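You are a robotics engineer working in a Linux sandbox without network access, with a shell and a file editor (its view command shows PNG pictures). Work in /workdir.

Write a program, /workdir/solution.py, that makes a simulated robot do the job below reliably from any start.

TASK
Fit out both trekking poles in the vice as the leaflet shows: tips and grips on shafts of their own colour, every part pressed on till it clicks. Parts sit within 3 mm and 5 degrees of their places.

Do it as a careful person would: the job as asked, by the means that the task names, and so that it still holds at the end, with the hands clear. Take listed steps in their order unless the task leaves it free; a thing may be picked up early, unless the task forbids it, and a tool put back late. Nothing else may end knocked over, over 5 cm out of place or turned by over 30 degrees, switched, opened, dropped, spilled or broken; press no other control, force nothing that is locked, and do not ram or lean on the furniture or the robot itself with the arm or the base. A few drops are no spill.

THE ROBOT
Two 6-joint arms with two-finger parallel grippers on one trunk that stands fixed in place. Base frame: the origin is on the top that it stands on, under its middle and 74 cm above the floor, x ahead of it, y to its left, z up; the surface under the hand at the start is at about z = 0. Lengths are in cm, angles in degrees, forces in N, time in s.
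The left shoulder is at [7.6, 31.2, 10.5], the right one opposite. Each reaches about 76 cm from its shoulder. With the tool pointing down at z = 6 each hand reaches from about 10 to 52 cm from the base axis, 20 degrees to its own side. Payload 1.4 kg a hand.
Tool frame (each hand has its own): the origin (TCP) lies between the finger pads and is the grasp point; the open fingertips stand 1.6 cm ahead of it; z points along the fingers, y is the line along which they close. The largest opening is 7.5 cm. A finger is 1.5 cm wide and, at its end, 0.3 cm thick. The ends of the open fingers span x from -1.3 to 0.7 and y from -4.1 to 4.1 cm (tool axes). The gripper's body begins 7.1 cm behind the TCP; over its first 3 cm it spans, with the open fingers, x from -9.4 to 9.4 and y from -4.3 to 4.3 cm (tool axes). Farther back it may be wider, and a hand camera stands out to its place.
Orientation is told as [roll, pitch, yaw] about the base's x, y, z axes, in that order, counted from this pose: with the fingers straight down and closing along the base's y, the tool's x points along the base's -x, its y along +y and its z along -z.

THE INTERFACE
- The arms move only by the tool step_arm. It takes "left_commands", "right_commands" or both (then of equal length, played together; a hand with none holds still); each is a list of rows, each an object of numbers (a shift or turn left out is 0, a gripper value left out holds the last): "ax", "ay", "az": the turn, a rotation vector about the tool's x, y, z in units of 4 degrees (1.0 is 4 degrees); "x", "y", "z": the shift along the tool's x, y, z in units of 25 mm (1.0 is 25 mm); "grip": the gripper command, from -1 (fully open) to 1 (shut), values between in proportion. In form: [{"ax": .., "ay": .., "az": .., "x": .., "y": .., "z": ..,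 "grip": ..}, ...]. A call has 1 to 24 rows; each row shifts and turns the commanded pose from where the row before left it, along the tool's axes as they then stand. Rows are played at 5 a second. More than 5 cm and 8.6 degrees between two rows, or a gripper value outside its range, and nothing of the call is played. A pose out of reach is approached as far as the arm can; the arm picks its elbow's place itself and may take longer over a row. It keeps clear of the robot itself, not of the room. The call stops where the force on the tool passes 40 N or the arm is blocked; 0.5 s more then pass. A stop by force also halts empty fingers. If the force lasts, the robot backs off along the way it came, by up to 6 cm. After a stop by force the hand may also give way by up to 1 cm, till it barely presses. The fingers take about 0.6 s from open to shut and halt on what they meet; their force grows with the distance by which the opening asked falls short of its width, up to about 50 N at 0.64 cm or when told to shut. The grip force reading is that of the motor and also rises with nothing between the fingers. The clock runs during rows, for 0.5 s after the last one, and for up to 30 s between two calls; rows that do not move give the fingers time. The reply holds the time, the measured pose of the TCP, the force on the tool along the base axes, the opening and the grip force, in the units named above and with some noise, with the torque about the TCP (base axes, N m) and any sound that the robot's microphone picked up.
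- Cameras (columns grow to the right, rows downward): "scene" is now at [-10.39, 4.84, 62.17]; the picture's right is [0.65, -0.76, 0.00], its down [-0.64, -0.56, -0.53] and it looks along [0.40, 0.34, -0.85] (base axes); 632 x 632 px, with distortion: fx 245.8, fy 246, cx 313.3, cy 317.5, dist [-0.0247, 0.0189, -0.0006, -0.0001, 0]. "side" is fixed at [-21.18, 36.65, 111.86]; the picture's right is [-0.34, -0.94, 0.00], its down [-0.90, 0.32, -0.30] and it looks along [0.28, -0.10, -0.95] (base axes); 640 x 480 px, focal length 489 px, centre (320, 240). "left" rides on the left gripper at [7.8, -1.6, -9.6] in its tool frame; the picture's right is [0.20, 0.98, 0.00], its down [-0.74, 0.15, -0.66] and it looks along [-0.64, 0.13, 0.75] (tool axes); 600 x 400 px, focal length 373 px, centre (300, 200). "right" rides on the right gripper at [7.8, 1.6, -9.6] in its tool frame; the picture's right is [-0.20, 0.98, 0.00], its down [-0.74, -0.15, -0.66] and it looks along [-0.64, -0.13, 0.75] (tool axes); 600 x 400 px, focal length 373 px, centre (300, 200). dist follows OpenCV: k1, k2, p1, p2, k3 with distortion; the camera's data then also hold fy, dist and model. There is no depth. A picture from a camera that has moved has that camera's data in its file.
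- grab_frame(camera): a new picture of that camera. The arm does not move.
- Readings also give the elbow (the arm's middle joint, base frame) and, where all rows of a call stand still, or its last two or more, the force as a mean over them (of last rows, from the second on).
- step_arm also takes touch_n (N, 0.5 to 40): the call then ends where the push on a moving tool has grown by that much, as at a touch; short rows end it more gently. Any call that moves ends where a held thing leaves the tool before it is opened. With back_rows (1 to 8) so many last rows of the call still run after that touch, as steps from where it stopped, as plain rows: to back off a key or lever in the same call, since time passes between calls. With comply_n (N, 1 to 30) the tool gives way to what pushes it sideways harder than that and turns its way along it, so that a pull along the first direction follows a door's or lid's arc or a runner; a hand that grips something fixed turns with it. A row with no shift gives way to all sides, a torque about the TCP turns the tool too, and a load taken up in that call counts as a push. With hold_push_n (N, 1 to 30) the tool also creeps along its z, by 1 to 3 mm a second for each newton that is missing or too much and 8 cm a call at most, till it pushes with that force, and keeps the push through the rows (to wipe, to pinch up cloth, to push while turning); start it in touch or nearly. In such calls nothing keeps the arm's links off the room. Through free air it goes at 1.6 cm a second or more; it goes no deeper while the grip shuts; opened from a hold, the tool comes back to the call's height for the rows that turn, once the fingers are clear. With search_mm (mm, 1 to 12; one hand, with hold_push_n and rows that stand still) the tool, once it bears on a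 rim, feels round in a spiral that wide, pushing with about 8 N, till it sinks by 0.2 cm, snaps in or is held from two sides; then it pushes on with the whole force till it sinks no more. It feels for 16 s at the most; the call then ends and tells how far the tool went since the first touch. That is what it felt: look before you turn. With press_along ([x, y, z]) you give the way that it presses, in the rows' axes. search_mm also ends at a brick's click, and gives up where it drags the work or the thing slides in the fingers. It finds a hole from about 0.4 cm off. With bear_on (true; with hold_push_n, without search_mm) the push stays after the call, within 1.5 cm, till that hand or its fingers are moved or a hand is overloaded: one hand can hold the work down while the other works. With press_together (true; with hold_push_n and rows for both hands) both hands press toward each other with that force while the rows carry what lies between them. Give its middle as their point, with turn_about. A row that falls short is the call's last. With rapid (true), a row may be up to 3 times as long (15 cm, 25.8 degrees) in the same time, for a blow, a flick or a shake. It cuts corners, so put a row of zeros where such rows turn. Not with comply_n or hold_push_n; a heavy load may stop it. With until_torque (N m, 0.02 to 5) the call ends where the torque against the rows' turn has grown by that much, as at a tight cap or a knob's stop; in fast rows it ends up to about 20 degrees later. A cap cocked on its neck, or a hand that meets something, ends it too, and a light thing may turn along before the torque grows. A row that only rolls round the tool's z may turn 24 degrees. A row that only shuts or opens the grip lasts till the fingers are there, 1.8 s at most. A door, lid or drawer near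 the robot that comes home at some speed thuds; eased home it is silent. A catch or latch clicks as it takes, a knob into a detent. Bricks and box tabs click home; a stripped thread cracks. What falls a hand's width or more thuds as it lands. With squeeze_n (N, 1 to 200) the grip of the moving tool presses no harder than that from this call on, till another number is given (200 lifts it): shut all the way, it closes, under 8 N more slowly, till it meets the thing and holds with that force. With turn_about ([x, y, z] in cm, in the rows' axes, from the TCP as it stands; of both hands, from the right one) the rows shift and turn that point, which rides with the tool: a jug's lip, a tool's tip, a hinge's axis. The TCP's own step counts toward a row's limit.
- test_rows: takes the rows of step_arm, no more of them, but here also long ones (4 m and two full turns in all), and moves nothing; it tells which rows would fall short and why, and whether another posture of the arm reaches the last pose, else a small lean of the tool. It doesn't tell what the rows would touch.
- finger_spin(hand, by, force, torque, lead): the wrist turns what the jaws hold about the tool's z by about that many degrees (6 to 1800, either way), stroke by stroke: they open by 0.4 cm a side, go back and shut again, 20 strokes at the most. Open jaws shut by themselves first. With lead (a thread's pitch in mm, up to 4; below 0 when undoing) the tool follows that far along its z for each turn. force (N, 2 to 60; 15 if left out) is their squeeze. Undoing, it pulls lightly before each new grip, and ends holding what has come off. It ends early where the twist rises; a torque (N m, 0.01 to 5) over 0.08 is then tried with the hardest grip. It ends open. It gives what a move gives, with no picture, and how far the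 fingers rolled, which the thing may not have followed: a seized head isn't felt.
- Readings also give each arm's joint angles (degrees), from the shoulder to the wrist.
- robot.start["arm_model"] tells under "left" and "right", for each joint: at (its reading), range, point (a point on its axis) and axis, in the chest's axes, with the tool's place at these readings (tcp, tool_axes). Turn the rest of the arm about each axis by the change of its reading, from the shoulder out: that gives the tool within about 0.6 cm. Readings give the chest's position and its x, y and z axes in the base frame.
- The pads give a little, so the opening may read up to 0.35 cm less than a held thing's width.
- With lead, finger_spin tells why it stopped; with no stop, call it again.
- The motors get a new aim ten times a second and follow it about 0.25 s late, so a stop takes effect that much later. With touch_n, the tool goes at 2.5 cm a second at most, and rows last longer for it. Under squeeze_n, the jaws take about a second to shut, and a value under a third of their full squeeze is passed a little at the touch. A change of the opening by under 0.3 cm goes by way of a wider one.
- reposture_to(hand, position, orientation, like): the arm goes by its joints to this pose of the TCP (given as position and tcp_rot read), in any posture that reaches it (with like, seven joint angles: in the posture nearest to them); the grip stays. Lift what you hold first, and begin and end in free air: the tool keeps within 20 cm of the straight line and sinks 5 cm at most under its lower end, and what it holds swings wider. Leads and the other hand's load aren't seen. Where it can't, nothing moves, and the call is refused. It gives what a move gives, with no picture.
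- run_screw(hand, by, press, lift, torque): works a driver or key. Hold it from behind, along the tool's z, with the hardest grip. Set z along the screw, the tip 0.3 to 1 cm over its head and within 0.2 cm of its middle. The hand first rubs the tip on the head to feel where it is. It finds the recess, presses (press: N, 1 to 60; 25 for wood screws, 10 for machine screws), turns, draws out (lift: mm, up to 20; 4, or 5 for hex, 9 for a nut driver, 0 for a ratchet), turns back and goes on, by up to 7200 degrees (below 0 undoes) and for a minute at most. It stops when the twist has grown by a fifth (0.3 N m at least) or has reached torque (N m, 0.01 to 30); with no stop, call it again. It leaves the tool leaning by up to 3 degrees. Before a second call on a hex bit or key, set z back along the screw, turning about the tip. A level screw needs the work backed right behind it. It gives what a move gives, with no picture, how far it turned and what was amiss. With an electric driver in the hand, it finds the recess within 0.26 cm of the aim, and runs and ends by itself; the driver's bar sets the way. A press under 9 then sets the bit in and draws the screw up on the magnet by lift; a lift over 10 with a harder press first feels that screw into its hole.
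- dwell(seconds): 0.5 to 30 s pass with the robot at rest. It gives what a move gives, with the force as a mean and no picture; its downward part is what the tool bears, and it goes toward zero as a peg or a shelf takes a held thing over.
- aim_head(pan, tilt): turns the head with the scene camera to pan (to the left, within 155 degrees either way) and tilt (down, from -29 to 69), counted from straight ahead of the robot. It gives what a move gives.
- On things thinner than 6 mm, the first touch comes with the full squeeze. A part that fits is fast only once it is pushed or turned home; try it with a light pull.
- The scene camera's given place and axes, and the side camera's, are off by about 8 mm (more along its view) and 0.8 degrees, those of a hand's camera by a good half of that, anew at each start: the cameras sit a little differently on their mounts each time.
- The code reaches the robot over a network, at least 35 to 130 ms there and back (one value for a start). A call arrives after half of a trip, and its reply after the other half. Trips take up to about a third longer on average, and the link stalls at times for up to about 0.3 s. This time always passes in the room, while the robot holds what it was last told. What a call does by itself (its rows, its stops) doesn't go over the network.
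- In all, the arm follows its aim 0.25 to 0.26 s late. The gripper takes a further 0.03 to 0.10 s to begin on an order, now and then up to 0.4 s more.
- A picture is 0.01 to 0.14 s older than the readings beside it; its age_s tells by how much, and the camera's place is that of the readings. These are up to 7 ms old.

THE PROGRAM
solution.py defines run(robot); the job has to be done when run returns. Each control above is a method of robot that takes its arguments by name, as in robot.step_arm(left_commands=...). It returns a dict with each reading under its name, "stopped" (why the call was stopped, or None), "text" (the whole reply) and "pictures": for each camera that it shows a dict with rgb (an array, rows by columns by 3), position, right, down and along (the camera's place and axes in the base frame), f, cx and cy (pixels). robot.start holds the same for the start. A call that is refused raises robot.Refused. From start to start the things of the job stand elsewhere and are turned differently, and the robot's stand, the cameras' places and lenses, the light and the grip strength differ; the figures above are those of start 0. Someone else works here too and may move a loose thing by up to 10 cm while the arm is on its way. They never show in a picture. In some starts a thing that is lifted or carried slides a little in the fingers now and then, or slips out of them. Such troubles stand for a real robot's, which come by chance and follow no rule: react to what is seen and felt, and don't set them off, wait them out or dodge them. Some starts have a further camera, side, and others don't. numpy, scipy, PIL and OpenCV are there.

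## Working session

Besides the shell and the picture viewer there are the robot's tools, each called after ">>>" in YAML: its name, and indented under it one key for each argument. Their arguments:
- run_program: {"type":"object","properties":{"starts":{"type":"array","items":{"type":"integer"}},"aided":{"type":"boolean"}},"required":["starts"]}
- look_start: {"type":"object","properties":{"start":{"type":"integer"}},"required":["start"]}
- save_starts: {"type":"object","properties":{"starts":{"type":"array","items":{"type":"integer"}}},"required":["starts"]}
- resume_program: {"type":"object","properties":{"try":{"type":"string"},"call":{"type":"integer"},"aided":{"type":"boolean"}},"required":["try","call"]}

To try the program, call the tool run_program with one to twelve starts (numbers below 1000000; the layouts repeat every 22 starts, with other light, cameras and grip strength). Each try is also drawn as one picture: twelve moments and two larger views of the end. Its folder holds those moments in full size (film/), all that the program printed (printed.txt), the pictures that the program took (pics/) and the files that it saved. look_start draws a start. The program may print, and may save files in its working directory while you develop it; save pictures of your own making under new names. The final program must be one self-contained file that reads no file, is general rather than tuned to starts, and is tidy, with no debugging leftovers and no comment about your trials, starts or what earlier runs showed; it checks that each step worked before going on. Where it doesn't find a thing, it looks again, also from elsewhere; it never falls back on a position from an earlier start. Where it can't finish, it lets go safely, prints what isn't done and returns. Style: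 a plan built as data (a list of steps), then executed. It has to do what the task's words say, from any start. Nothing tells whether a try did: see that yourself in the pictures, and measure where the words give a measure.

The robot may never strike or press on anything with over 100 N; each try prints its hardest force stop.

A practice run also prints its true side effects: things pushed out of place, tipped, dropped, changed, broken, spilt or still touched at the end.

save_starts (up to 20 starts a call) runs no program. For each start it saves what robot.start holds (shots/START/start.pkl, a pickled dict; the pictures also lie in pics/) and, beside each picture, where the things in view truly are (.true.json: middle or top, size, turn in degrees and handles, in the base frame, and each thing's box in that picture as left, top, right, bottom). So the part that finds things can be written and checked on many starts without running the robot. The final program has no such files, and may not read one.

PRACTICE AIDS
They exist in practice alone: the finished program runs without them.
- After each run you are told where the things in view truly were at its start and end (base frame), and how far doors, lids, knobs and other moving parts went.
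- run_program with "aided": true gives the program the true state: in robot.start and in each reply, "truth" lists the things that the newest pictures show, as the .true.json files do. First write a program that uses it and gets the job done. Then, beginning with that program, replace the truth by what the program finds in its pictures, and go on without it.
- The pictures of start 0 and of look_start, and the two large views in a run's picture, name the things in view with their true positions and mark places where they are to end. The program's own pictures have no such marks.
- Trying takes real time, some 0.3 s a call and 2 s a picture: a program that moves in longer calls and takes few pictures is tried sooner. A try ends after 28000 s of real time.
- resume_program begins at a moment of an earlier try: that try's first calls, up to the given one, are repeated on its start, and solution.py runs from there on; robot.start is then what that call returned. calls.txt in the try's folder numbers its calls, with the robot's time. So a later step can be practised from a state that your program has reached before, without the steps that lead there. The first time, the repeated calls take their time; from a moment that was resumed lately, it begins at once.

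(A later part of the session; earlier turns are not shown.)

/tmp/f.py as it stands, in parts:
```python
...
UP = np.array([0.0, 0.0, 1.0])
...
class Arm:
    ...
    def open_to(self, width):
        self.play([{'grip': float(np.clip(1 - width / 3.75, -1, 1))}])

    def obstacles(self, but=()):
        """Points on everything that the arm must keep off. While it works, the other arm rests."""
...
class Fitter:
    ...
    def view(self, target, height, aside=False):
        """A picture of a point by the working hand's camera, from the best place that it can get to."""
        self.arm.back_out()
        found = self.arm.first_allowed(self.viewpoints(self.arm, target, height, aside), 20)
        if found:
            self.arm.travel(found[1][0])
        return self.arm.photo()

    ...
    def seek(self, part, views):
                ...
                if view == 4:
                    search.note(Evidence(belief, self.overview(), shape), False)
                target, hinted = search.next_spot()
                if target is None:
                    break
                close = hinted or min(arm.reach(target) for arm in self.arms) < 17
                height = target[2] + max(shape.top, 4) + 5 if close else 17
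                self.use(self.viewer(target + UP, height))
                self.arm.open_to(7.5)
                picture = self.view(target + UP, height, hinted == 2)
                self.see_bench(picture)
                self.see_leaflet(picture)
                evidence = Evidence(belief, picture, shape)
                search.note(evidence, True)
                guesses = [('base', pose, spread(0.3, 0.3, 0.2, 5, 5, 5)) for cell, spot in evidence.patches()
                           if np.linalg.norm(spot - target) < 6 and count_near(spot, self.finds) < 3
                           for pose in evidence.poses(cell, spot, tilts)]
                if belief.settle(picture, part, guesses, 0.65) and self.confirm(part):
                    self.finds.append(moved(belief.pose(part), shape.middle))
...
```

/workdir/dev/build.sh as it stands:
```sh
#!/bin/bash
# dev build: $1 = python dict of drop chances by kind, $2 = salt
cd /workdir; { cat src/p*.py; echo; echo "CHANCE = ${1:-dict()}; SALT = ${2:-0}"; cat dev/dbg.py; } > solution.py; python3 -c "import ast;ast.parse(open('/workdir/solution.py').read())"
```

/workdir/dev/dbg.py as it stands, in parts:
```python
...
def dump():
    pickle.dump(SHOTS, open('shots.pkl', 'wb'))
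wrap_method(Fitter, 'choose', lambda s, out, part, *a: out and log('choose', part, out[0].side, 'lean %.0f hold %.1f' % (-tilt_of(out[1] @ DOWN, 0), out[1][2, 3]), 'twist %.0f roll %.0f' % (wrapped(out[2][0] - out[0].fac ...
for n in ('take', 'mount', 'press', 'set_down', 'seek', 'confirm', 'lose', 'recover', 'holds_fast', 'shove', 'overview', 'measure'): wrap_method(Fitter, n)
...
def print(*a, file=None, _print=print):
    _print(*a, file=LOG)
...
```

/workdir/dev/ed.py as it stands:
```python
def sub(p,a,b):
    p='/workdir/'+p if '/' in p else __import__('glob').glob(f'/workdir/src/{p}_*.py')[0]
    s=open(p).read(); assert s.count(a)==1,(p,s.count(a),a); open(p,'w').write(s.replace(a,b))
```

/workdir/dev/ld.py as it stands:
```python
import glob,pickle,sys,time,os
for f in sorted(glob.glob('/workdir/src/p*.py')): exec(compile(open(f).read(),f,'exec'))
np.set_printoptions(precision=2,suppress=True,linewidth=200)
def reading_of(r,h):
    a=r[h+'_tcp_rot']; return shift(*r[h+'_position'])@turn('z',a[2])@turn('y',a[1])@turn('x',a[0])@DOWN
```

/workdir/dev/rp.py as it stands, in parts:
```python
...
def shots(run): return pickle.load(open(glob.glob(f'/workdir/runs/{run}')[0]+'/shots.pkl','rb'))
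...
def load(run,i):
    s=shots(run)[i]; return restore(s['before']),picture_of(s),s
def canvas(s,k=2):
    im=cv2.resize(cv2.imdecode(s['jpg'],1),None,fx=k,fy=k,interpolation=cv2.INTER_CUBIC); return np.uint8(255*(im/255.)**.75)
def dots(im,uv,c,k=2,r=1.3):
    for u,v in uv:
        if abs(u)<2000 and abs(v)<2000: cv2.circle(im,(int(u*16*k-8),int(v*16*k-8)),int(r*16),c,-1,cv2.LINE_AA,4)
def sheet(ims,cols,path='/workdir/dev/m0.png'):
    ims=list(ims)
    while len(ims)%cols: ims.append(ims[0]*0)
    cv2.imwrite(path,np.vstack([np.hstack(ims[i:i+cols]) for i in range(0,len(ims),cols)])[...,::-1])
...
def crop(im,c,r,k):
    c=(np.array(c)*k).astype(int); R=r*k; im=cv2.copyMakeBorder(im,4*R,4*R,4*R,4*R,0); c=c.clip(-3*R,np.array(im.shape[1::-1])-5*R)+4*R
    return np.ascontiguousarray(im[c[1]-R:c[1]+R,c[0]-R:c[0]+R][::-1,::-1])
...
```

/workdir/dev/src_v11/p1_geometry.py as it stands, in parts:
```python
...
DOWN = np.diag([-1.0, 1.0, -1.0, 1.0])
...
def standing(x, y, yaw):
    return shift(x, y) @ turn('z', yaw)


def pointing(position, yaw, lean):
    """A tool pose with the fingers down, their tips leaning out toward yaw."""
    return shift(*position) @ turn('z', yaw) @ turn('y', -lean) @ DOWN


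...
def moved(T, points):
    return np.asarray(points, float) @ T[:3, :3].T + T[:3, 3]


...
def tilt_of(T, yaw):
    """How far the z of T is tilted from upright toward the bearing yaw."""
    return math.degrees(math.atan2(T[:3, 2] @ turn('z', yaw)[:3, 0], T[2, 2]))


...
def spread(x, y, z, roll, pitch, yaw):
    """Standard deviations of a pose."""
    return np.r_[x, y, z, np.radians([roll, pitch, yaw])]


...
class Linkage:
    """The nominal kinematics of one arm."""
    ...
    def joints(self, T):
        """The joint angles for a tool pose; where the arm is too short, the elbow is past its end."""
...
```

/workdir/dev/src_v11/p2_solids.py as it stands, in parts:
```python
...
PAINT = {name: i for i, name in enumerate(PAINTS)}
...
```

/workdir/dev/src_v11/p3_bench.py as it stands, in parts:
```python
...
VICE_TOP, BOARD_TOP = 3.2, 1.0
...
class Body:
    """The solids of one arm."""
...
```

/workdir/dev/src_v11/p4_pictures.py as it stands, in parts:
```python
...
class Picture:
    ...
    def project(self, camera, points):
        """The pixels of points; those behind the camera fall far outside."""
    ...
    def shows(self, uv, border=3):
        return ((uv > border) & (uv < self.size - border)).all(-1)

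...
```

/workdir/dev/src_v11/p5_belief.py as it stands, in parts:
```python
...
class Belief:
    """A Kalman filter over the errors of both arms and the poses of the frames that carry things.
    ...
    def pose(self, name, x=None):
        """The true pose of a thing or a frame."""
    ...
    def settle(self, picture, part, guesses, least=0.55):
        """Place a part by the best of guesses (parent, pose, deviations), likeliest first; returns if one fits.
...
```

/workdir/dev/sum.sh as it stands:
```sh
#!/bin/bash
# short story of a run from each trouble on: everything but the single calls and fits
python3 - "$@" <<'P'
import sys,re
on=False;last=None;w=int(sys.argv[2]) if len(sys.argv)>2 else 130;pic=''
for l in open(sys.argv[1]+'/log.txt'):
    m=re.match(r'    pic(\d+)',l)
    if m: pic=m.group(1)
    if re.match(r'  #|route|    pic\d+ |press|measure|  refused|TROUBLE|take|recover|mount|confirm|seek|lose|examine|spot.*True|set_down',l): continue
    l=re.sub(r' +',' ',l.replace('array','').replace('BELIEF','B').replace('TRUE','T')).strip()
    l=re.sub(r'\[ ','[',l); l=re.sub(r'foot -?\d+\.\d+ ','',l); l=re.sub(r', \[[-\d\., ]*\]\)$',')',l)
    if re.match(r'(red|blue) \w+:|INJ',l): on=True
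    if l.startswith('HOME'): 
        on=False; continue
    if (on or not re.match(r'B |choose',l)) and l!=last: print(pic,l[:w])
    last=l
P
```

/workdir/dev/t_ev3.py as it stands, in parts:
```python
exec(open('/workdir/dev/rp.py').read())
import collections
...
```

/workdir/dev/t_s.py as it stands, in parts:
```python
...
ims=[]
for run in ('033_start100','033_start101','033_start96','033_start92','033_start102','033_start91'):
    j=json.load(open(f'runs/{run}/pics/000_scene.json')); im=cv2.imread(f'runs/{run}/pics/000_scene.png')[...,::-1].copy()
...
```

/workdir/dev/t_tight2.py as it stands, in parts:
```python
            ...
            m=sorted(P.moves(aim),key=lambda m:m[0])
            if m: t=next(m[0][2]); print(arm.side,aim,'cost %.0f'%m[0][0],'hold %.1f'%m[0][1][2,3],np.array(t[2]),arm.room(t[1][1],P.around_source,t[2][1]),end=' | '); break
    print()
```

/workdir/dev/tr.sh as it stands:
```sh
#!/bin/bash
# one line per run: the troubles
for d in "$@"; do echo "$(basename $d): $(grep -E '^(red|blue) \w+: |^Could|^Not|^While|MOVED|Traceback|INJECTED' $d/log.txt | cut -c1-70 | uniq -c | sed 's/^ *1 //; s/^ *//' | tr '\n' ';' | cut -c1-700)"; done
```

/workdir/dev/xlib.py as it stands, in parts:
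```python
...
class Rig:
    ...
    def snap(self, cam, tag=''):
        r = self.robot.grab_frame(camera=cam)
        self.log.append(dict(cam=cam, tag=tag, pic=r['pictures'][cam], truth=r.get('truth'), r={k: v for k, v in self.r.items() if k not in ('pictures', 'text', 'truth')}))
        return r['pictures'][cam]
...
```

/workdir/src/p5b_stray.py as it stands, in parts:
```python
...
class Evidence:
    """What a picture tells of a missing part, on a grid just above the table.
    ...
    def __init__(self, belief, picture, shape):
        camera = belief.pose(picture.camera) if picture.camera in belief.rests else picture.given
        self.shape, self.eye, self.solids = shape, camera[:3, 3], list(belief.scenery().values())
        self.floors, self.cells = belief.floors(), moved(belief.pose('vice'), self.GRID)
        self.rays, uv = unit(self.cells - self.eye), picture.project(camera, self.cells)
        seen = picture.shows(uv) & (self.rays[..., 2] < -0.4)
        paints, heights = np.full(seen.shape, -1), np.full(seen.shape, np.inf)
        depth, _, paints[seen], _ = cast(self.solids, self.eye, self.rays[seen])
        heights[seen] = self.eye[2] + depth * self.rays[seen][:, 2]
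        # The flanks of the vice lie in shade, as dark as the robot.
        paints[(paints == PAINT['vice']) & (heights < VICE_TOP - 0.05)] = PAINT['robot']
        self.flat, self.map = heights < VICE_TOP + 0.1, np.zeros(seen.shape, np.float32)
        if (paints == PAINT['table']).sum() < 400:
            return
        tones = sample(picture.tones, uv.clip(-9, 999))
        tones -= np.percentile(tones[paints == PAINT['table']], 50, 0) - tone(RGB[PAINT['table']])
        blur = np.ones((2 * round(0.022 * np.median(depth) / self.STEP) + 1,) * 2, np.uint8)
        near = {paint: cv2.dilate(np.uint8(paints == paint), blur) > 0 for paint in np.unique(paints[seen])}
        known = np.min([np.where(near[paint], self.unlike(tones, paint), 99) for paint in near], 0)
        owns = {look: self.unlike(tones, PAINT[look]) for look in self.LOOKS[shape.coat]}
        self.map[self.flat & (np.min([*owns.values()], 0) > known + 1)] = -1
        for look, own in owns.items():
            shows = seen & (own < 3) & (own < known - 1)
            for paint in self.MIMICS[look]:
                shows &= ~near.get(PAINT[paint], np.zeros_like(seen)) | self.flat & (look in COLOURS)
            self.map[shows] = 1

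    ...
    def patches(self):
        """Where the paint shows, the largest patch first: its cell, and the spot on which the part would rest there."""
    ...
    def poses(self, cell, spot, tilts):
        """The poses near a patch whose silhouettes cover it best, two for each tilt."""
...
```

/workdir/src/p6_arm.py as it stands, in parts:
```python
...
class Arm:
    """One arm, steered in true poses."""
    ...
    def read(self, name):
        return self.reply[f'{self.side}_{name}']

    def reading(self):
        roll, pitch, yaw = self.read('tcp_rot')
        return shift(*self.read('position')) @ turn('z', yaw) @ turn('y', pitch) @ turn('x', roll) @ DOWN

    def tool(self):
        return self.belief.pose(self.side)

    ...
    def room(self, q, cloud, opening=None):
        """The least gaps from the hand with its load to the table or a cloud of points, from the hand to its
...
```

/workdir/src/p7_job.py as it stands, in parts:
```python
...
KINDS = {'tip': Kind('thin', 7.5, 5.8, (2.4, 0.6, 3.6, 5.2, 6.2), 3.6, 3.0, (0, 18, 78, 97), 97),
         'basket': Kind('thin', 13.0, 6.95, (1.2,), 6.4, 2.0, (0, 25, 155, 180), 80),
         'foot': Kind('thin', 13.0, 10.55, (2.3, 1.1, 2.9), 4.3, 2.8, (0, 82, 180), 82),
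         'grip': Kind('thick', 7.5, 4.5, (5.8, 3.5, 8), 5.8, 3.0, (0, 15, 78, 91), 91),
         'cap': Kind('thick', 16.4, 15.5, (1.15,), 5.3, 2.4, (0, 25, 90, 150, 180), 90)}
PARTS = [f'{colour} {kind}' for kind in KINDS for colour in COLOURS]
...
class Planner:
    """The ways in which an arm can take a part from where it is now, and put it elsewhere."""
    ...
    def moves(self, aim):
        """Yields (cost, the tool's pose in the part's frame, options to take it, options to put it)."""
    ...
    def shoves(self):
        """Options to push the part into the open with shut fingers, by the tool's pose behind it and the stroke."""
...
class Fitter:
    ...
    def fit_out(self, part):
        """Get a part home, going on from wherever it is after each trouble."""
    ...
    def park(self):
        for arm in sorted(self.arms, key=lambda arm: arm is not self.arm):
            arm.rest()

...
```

```bash
cd /workdir && grep -n -B22 -A14 "^red foot: there was no way" runs/037_start128/log.txt | cut -c1-190; cat > dev/t_131.py <<'E'
exec(open('/workdir/dev/rp.py').read())
run='037_start131'; S=shots(run); c=np.array([27.4,-20.0,1.8]); L=[]
for i,s in enumerate(S):
    if s.get('lost')=='red cap':
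        B,pic,s=load(run,i)
        cam=B.pose(pic.camera) if pic.camera in B.rests else pic.given
        uv=pic.project(cam,c[None])[0]
        if pic.shows(uv[None])[0]: L.append((i,np.linalg.norm(cam[:3,3]-c),uv,pic.camera))
print([(i,round(d)) for i,d,_,_ in L])
ims=[]
for i,d,uv0,camn in L[:10]:
    B,pic,s=load(run,i); E=Evidence(B,pic,B.things['red cap'].shape); cam=B.pose(pic.camera) if pic.camera in B.rests else pic.given
    uv=pic.project(cam,E.cells); im=canvas(s,2); raw=im.copy(); dots(im,uv[E.map>0],(0,255,0),2,1); dots(im,uv[E.map<0][::2],(255,0,0),2,.6)
    a,b=crop(raw,uv0,75,2),crop(im,uv0,75,2); cv2.putText(a,str(i),(4,20),0,.7,(255,255,0),2); ims.append(np.vstack([a,b])); print(i,[p for _,p in E.patches()])
sheet(ims,5); print(B.pose('leaflet'))
E
OMP_NUM_THREADS=1 python3 dev/t_131.py
```

```text
301-  refused: m would meet the other arm; short by 2.4 cm and 4.0 degrees; another posture of the arm reaches the last pose)
302-  refused: m would meet the other arm; short by 2.4 cm and 4.0 degrees; another posture of the arm reaches the last pose)
303-  refused: m would meet the other arm; short by 2.4 cm and 4.0 degrees; another posture of the arm reaches the last pose)
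304-  refused: m would meet the other arm; short by 2.4 cm and 4.0 degrees; another posture of the arm reaches the last pose)
305-  refused: m would meet the other arm; short by 2.4 cm and 4.0 degrees; another posture of the arm reaches the last pose)
306-  refused: m would meet the other arm; short by 2.4 cm and 4.0 degrees; another posture of the arm reaches the last pose)
307-NONE allowed
308-  refused: m would meet the other arm; short by 2.4 cm and 4.0 degrees; another posture of the arm reaches the last pose)
309-  refused: m would meet the other arm; short by 2.4 cm and 4.0 degrees; another posture of the arm reaches the last pose)
310-  refused: m would meet the other arm; short by 2.4 cm and 4.0 degrees; another posture of the arm reaches the last pose)
311-  refused: m would meet the other arm; short by 2.4 cm and 4.0 degrees; another posture of the arm reaches the last pose)
312-  refused: m would meet the other arm; short by 2.4 cm and 4.0 degrees; another posture of the arm reaches the last pose)
313-  refused: m would meet the other arm; short by 2.4 cm and 4.0 degrees; another posture of the arm reaches the last pose)
314-  refused: m would meet the other arm; short by 2.4 cm and 4.0 degrees; another posture of the arm reaches the last pose)
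315-  refused: m would meet the other arm; short by 2.4 cm and 4.0 degrees; another posture of the arm reaches the last pose)
316-NONE allowed
317-NONE allowed
318-NONE allowed
319-route [ 7.98 14.98 22.  ]
320-  #199 t=239 R 6 rows   [11.16 16.21 14.86] F [0.  3.9 0.9] w 2.44 53.3 
321-  #200 t=243 R 18 rows   [ 32.44 -10.25  21.44] F [-0.5  1.  -1.2] w 2.44 53.2 
322-  #201 t=247 R 18 rows   [ 24.6  -33.34  22.07] F [1.1 0.8 0.5] w 2.44 52.9 
323:red foot: there was no way to put it anywhere
324-recover red foot
325-lift 3
326-  #202 t=250 R 11 rows {'touch_n': 20}  [ 24.61 -33.32  25.16] F [-0.8  0.9 -2.3] w 2.44 53.3 
327-route [25.16 22.  ]
328-route [25.16 17.95]
329-mount red foot
330-route [25.16 17.95]
331-  #204 t=255 R 20 rows   [16.03 -4.16 17.97] F [-1.1 -1.4 -0.8] w 2.44 53.1 
332-    pic47 part  [-0.05 -0.    0.06  0.16 -0.62  0.  ] ok 1.00 n=61 
333-    pic47 shading -0.43
334-    pic47 vice  [ 0.05 -0.08 -0.03 -0.04 -0.07 -0.1 ] ok 0.96 n=185 
335-  #206 t=256 R 2 rows {'touch_n': 15}  [15.83 -4.1  16.95] F [1.  1.5 1.3] w 2.44 52.6 
336-    pic48 part  [-0.02 -0.01  0.01  0.14 -0.3  -0.  ] ok 1.00 n=61 
337-    pic48 shading -0.42
[(163, 43), (165, 43), (167, 38), (169, 56), (170, 73), (172, 42), (196, 43), (198, 22), (258, 43), (260, 43), (262, 38), (264, 56), (265, 73), (267, 43), (289, 32), (357, 29), (359, 45), (361, 39), (364, 73), (372, 59), (386, 22), (390, 47), (398, 36)]
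163 []
165 []
167 []
169 []
170 []
172 []
196 []
198 []
258 []
260 []
[[  0.99  -0.15   0.    39.01]
 [  0.15   0.99  -0.   -24.33]
 [ -0.     0.     1.     0.  ]
 [  0.     0.     0.     1.  ]]
```

View /workdir/dev/m0.png

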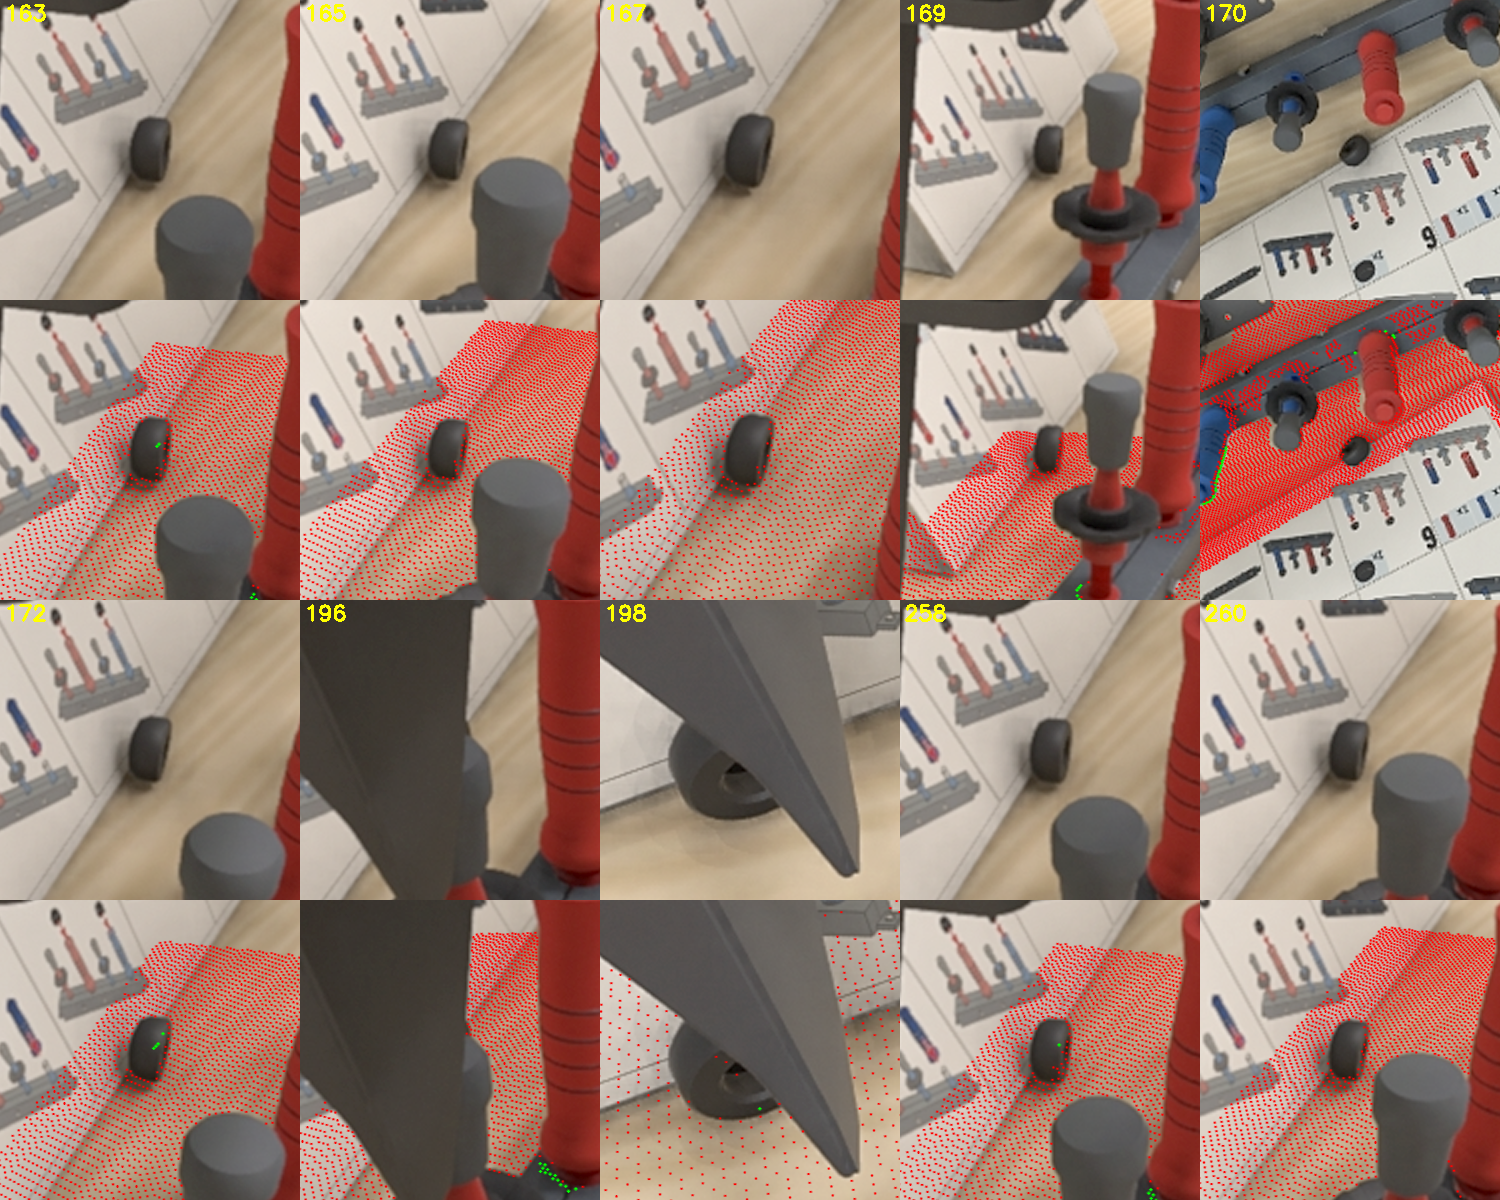

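```bash
cd /workdir && python3 - <<'E'
exec(open('dev/ed.py').read())
sub('p5b','''        # The flanks of the vice lie in shade, as dark as the robot.
        paints[(paints == PAINT['vice']) & (heights < VICE_TOP - 0.05)] = PAINT['robot']
''','''        # The flanks of the vice lie in shade, as dark as the robot; the foot of the leaflet is as blank as the table.
        paints[(paints == PAINT['vice']) & (heights < VICE_TOP - 0.05)] = PAINT['robot']
        paints[(paints == PAINT['paper']) & (heights < BLANK)] = PAINT['table']
''')
E
cat > dev/t_131b.py <<'E'
exec(open('/workdir/dev/rp.py').read())
run='037_start131'; S=shots(run); c=np.array([27.4,-20.0,0])
for BLANK in (2.0,2.5,3.0,3.5):
    out=[]
    for i in (163,165,167,169,170,172,198,289,357,359,361,386,398):
        B,pic,s=load(run,i); E=Evidence(B,pic,B.things['red cap'].shape); P=E.patches()
        hit=[(cell,p) for cell,p in P if np.linalg.norm(p-c)<4]; ok=''
        if hit and pic.camera!='scene' and BLANK==3:
            G=[('base',pose,spread(0.3,0.3,0.2,5,5,5)) for pose in E.poses(*hit[0],KINDS['cap'].rests)]
            ok=B.settle(pic,'red cap',G,0.65); ok=f"({moved(B.pose('red cap'),B.things['red cap'].shape.middle).round(1)} {B.pose('red cap')[2,2]:.2f})" if ok else '(no fit)'
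        out.append(f'{i}:{len(hit)}/{len(P)}{ok}')
    print(BLANK,*out,flush=True)
import collections
tot=collections.Counter()
idx=[i for i,s in enumerate(S) if s.get('lost')=='red cap'][:50]
cases=[(run,i) for i in idx]
for r in ('034_start104','034_start121','034_start123','033_start96','037_start129'): cases+=[(r,i) for i in range(9,len(shots(r))-1,4)]
for r,i in cases:
    B,pic,s=load(r,i); base=None
    for part in ('red cap','red foot'):
      for BLANK in (-1,2.5,3,3.5):
        P=[p for _,p in Evidence(B,pic,B.things[part].shape).patches() if not (r==run and np.linalg.norm(p-c)<4)]
        tot[part,BLANK]+=len(P)
print(len(cases),tot)
E
OMP_NUM_THREADS=1 timeout 570 python3 dev/t_131b.py; sed -n 1,70p src/p3_bench.py | grep -n -i -A6 "leaflet"
```

```text
2.0 163:1/1 165:1/1 167:1/1 169:0/0 170:0/0 172:1/1 198:0/0 289:0/0 357:1/1 359:1/1 361:0/0 386:0/0 398:0/0
2.5 163:1/1 165:1/1 167:1/1 169:0/0 170:1/1 172:1/1 198:0/0 289:0/0 357:1/1 359:1/1 361:0/0 386:0/0 398:0/0
3.0 163:1/1([ 27.6 -20.1   1.7] 0.01) 165:1/1(no fit) 167:1/1([ 27.5 -19.9   1.8] 0.08) 169:0/0 170:1/1(no fit) 172:1/1([ 27.6 -20.1   1.8] 0.00) 198:0/0 289:0/0 357:1/1([ 27.4 -20.    1.8] -0.01) 359:1/1(no fit) 361:0/0 386:0/0 398:0/0
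3.5 163:1/1 165:1/1 167:1/1 169:0/0 170:1/1 172:1/1 198:0/0 289:0/0 357:1/1 359:1/1 361:0/0 386:0/0 398:0/0
218 Counter({('red cap', 3.5): 17, ('red foot', 3.5): 17, ('red cap', 3): 10, ('red foot', 3): 10, ('red cap', -1): 9, ('red cap', 2.5): 9, ('red foot', -1): 9, ('red foot', 2.5): 9})
48:    leaflet = Block('paper', [(x + back, y, z) for x, z in ((-9.65, 0.25), (4.9, 26.5))
49-                              for back in (0, 0.3) for y in (-21, 21)])
50-    # The arms keep off a tent that covers the sheet and its prop.
51:    leaflet.cloud = np.concatenate([np.linspace((x, y, 0), (4.5, y, 28), 18)
52-                                    for x in (-10.8, 9.7) for y in range(-22, 23, 2)])
53-    neck = Turned('robot', (0, 0), (4.8, 0), (4.8, 5), (3, 7.5), (3, 10.6), (0, 10.6))
54-    mast = Turned('robot', (0, 0), (2.2, 0), (2.2, 40), (0, 40))
55-    things = {'vice bar': Thing(box('vice', (-2.37, 2.37), (-17.95, 17.95), (0, VICE_TOP)), 'vice', shift()),
56:              'leaflet stand': Thing(leaflet, 'leaflet', shift()),
57-              'neck': Thing(neck, 'base', shift()),
58-              'mast': Thing(mast, 'base', shift(z=10) @ turn('y', -14))}
59-    for end in (1, -1):
60-        tab = box('vice', (-1.18, 1.18), (17.95 * end, 20.15 * end), (0, 0.45))
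61-        things[f'vice tab {end}'] = Thing(tab, 'vice', shift())
62-    for (colour, size), y in STUBS.items():
```

```bash
cd /workdir && sed -i "s/(heights < BLANK)/(heights < 3)/" src/p5b_stray.py && cat > dev/t_131c.py <<'E'
exec(open('/workdir/dev/rp.py').read())
run='037_start131'; c=np.array([27.4,-20.0,0])
B,pic,s=load(run,357); E=Evidence(B,pic,B.things['red cap'].shape); P=E.patches()
print(B.settle(pic,'red cap',[('base',pose,spread(0.3,0.3,0.2,5,5,5)) for pose in E.poses(*P[0],KINDS['cap'].rests)],0.65)); print(B.pose('red cap'))
for a in B.arms.values(): a.resting=a.linkage.joints(standing(*a.linkage.base[:2],42*a.linkage.sign)@pointing((29,0,22),0,15))
for arm in B.arms.values():
    P=Planner(arm,'red cap')
    for aim in range(4):
        m=sorted(P.moves(aim),key=lambda m:m[0])
        if m: t=next(m[0][2]); print(arm.side,aim,len(m),'cost %.0f'%m[0][0],'lean %.0f'%-tilt_of(m[0][1]@DOWN,0),t[2],arm.room(t[1][1],P.around_source,t[2][1]))
    print(arm.side,'shoves',[(round(o[0]),o[2][1].round(1)) for o in itertools.islice(P.shoves(),3)])
E
OMP_NUM_THREADS=1 python3 dev/t_131c.py
```

```text
True
[[ -0.01  -0.2    0.98  26.45]
 [ -0.     0.98   0.2  -20.22]
 [ -1.     0.    -0.01   1.79]
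 [  0.     0.     0.     1.  ]]
left shoves []
right shoves [(47, array([-1.2,  6.9,  0. ])), (58, array([ 1.2, -6.9,  0. ])), (68, array([ 1.2, -6.9,  0. ]))]
```

```bash
cd /workdir && grep -n -A14 "INJECTED DROP at row 7" runs/037_start131/log.txt | cut -c1-150; cat > dev/resume.py <<'E'

def run(robot):
    robot = Spy(robot); S = pickle.load(open(f'/workdir/runs/{RESUME[0]}/shots.pkl', 'rb')); snap = S[RESUME[1]]['before']
    B = Belief(); B.x = snap['x'].copy(); B.P = snap['P'].astype(float); B.rests = dict(snap['rests'])
    for n, (fr, at) in snap['things'].items(): B.things[n].frame, B.things[n].at = fr, at
    for s, (q, o) in snap['arms'].items():
        a = Arm.__new__(Arm); a.robot, a.reply, a.side, a.belief, a.linkage = robot, robot.start, s, B, Linkage(s); a.body = Body(a.linkage.sign)
        a.q, a.opening = a.linkage.joints(a.reading()), a.read('gripper_width'); a.mount = B.rests[f'{s} camera'][1]; a.load, a.trail, a.tuned = None, [], True
        a.resting = a.linkage.joints(standing(*a.linkage.base[:2], 42 * a.linkage.sign) @ pointing((29, 0, 22), 0, 15)); B.arms[s] = a
    f = Fitter.__new__(Fitter); f.robot, f.belief, f.arms, f.arm = robot, B, list(B.arms.values()), B.arms[RESUME[2]]
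    f.last_seen, f.finds, f.troubles, f.attempts, f.misses = {p: f.arm.tool()[:3, 3] * (1, 1, 0) for p in PARTS if B.things[p].frame == 'lost'}, [], 0, 0, 0
    try:
        for p in PARTS:
            if B.things[p].frame != 'vice': f.fit_out(p)
        f.park()
    except Exception: log(traceback.format_exc())
    finally: dump()
E
python3 - <<'E'
import pickle
S=pickle.load(open('/workdir/runs/037_start131/shots.pkl','rb')); s=S[162]['before']; s['P']=s['P'].tolist(); 
print([ (n,f) for n,(f,_) in s['things'].items() if f in('lost','part')])
E
```

```text
1114:INJECTED DROP at row 7
1115-  #600 t=812 R 10 rows   [ 16.99 -10.51  20.75] F [0.9 1.9 1.6] w 4.97 0.1 {'stopped': 'the held thing left the tool (injected)', 'heard': 'thud,
1116-TROUBLE in mount it has slipped out of the fingers
1117-red cap: it has slipped out of the fingers
1118-recover red cap
1119-lose red cap
1120-lift 3
1121-  #601 t=815 R 8 rows {'touch_n': 20}  [ 17.05 -10.34  23.81] F [1.6 0.4 0.6] w 4.97 0.1 
1122-route [23.81 22.  ]
1123-take red cap
1124-seek red cap 50
1125-next [17.5  -9.32  0.  ] 0
1126-route [23.81 22.  ]
1127-route [23.81 22.  ]
1128-  #602 t=818 R 14 rows   [ 26.69 -29.02  23.02] F [ 0.8  0.4 -0.3] w 4.97 0.0 
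[('red cap', 'lost')]
```

```bash
cd /workdir && cat > dev/mkresume.sh <<'E'
#!/bin/bash
# mkresume.sh run shot side
cd /workdir; dev/build.sh; python3 - "$@" >> solution.py <<'P'
import pickle,sys,base64
s=pickle.load(open(f'/workdir/runs/{sys.argv[1]}/shots.pkl','rb'))[int(sys.argv[2])]['before']
print('import base64; SNAP = pickle.loads(base64.b64decode(%r)); RESUME = (0, 0, %r)'%(base64.b64encode(pickle.dumps(s)),sys.argv[3]))
print(open('/workdir/dev/resume.py').read().replace("S = pickle.load(open(f'/workdir/runs/{RESUME[0]}/shots.pkl', 'rb')); snap = S[RESUME[1]]['before']","snap = SNAP"))
P
E
chmod +x dev/mkresume.sh; dev/mkresume.sh 037_start131 162 right; sed -n 599,602p runs/037_start131/calls.txt; python3 -c "import ast;ast.parse(open('/workdir/solution.py').read())"
```

```text
599 809.7 s step_arm
600 812.3 s step_arm
601 814.6 s step_arm
602 818.4 s step_arm
```

>>> resume_program:
  try: "037_start131"
  call: 601
  aided: true

```text
start 131: the program ran to its end; ended at 1425 s after 365 calls; force stops 0; side effects: none; picture: runs/038_start131/film.png
truly, at the start (base frame, cm): red pole tip middle [26.3, 8.4, 4.6], turned -76.0 degrees; mud basket middle [30.3, 15.5, 1.8], turned -76.0 degrees; rubber foot middle [23.9, 14.0, 2.8], turned -76.0 degrees; red pole grip middle [32.6, 9.9, 7.0], turned -76.0 degrees; grip cap middle [20.1, 9.4, 2.0], turned -76.0 degrees; blue pole tip middle [5.6, -45.0, 4.6], turned -84.0 degrees; mud basket middle [11.7, -50.4, 1.8], turned -84.0 degrees; rubber foot middle [5.2, -51.0, 2.8], turned -84.0 degrees; blue pole grip middle [12.1, -44.3, 7.0], turned -84.0 degrees; grip cap middle [0.1, -48.0, 2.0], turned -84.0 degrees; leaflet middle [38.7, -24.4, 13.3], turned -81.0 degrees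; left peg board middle [26.6, 11.5, 1.3], turned -76.0 degrees; right peg board middle [6.9, -47.9, 1.3], turned -84.0 degrees
truly, at the end (base frame, cm): red pole tip middle [16.0, -3.5, 9.5], turned -20.0 degrees; mud basket middle [16.0, -3.5, 7.9], turned 159.0 degrees; rubber foot middle [16.0, -3.5, 12.5], turned -75.0 degrees; red pole grip middle [16.0, -12.5, 10.5], turned -72.0 degrees; grip cap middle [16.0, -12.5, 16.5], turned -130.0 degrees; blue pole tip middle [16.0, -21.5, 9.4], turned 71.0 degrees; mud basket middle [16.0, -21.5, 7.8], turned 5.0 degrees; rubber foot middle [16.0, -21.5, 12.4], turned 23.0 degrees; blue pole grip middle [16.0, -30.5, 10.5], turned 134.0 degrees; grip cap middle [16.0, -30.5, 16.5], turned 52.0 degrees; leaflet middle [39.3, -24.6, 13.3], turned -81.0 degrees; left peg board middle [26.6, 11.5, 1.3], turned -76.0 degrees; right peg board middle [6.9, -47.9, 1.3], turned -84.0 degrees
```

```bash
cd /workdir && cat src/p*.py > solution.py; dev/tr.sh runs/038*; dev/sum.sh runs/038_start131 130 | grep -v "^[0-9]* \(next\|NONE\|lift\)" | head -50; grep -n -B8 -A2 MOVED runs/038_start131/log.txt | cut -c1-200 | head -50
```

```text
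038_start131: red cap: no hand could get at it;MOVED leaflet [ 38.7 -24.4 -81. ] [ 39.2 -24.4 -82. ] call 45;
2 patches [([28.73, -22.16, -0. ])]
2 BACKED OUT 2 of 2
4 patches [([28.97, -22.68, 0. ])]
4 BACKED OUT 2 of 2
6 patches [([28.52, -21.13, 0. ])]
6 BACKED OUT 4 of 4
7 shove red cap
8 red cap: no hand could get at it
8 MOVED leaflet [38.7 -24.4 -81. ] [39.2 -24.4 -82. ] call 45
8 BACKED OUT 1 of 5
10 patches [([27.64, -13.44, 0. ])]
12 patches [([27.38, -13.68, 0. ])]
13 B red cap [26.67 -14.07 1.69] tilt 90.5 T ([26.5, -14.5, 1.8], 90)
13 choose red cap left lean 120 hold 0.5 twist 68 roll 0
18 B red cap [26.88 -14.13 4.72] tilt 91.1 T ([26.5, -14.5, 4.8], 90)
20 B red cap [45.48 22.12 1.71] tilt 90.0 T ([45.2, 21.8, 1.8], 90)
21 B red cap [45.46 22.09 1.72] tilt 90.2 T ([45.2, 21.8, 1.8], 90)
21 choose red cap left lean -55 hold 1.9 twist 89 roll 0
25 B red cap [45.5 22.22 4.51] tilt 90.9 T ([45.2, 21.8, 4.5], 90)
27 B red cap [9.48 10.53 1.75] tilt 89.9 T ([9.1, 10.0, 1.8], 90)
28 B red cap [9.41 10.43 1.75] tilt 90.2 T ([9.1, 10.0, 1.8], 90)
28 choose red cap left lean -60 hold 1.8 twist 29 roll 0
32 B red cap [9.44 10.4 4.69] tilt 90.5 T ([9.1, 10.0, 4.7], 90)
34 B red cap [9.46 10.54 1.71] tilt 90.2 T ([9.1, 10.1, 1.8], 90)
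35 B red cap [9.41 10.55 1.7 ] tilt 90.4 T ([9.1, 10.1, 1.8], 90)
35 choose red cap left lean -85 hold 1.5 twist 28 roll 0
39 B red cap [9.26 10.56 4.66] tilt 90.5 T ([9.0, 10.0, 4.7], 90)
41 B red cap [9.34 10.6 1.75] tilt 90.4 T ([9.1, 10.1, 1.8], 90)
42 B red cap [9.46 10.59 1.74] tilt 90.6 T ([9.1, 10.1, 1.8], 90)
42 choose red cap left lean -80 hold 1.6 twist 29 roll 0
46 B red cap [9.4 10.54 4.69] tilt 89.9 T ([9.1, 10.0, 4.7], 90)
48 B red cap [9.41 10.57 1.76] tilt 89.9 T ([9.1, 10.0, 1.8], 90)
49 B red cap [9.48 10.51 1.74] tilt 90.4 T ([9.1, 10.0, 1.8], 90)
49 choose red cap left lean -65 hold 1.8 twist 29 roll 17
53 B red cap [9.42 10.53 4.64] tilt 89.8 T ([9.1, 10.1, 4.7], 90)
55 B red cap [9.39 10.5 1.73] tilt 90.2 T ([8.3, 9.4, 1.8], 90)
56 B red cap [8.7 9.94 1.8 ] tilt 90.5 T ([8.3, 9.4, 1.8], 90)
56 choose red cap right lean 85 hold 1.0 twist 45 roll 0
60 B red cap [8.65 10.1 4.53] tilt 91.8 T ([8.3, 9.5, 4.6], 90)
62 B red cap [26.88 -58.61 1.7 ] tilt 90.4 T ([26.5, -58.2, 1.8], 90)
63 B red cap [26.32 -57.93 1.71] tilt 89.3 T ([26.5, -58.2, 1.8], 90)
63 choose red cap right lean -40 hold 2.0 twist 88 roll 0
67 B red cap [26.49 -58.04 4.64] tilt 90.1 T ([26.5, -58.3, 4.6], 90)
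69 B red cap [26.83 -58.76 1.1 ] tilt 0.3 T ([26.8, -59.0, 1.0], 0)
70 B red cap [26.56 -58.71 1.12] tilt 0.3 T ([26.8, -59.0, 1.0], 0)
70 choose red cap right lean 15 hold 2.0 twist -0 roll 0
74 B red cap [26.66 -58.82 3.98] tilt 1.0 T ([26.9, -59.0, 3.9], 0)
76 B red cap [16.14 -12.12 16.41] tilt 0.7 T ([16.0, -12.5, 16.5], 0)
127-red cap: no hand could get at it
128-recover red cap
129-lift 3
130-  #44 t=933 R 7 rows {'touch_n': 20}  [ 26.12 -17.42   5.29] F [-0.5 -0.6 -1.5] w 0.01 41.5 
131-route [ 5.29 22.   22.  ]
132-take red cap
133-seek red cap 50
134-next [ 26.61 -20.17   0.  ] 0
135:MOVED leaflet [ 38.7 -24.4 -81. ] [ 39.2 -24.4 -82. ] call 45
136-  #45 t=934 R 1 rows  grip -1.00 [ 26.02 -17.46   5.31] F [0.  0.8 0.9] w 7.47 0.0 
137-route []
```

```bash
cd /workdir && python3 - <<'E'
exec(open('dev/ed.py').read())
sub('p7','''                self.arm.open_to(7.5)
                picture = self.view(target + UP, height, hinted == 2)
''','''                if self.arm.room(self.arm.q, self.arm.obstacles(), 7.5)[0] > 1:
                    self.arm.open_to(7.5)
                picture = self.view(target + UP, height, hinted == 2)
''')
E
cat src/p*.py > /tmp/f.py; python3 dev/lint.py /tmp/f.py | grep -v shadows; diff <(cat dev/src_v11/p*.py) /tmp/f.py | grep -c '^[<>]'; dev/build.sh "dict(cap=.6,basket=.3,foot=.3,tip=.08,grip=.05)" 11
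```

```text
42
```

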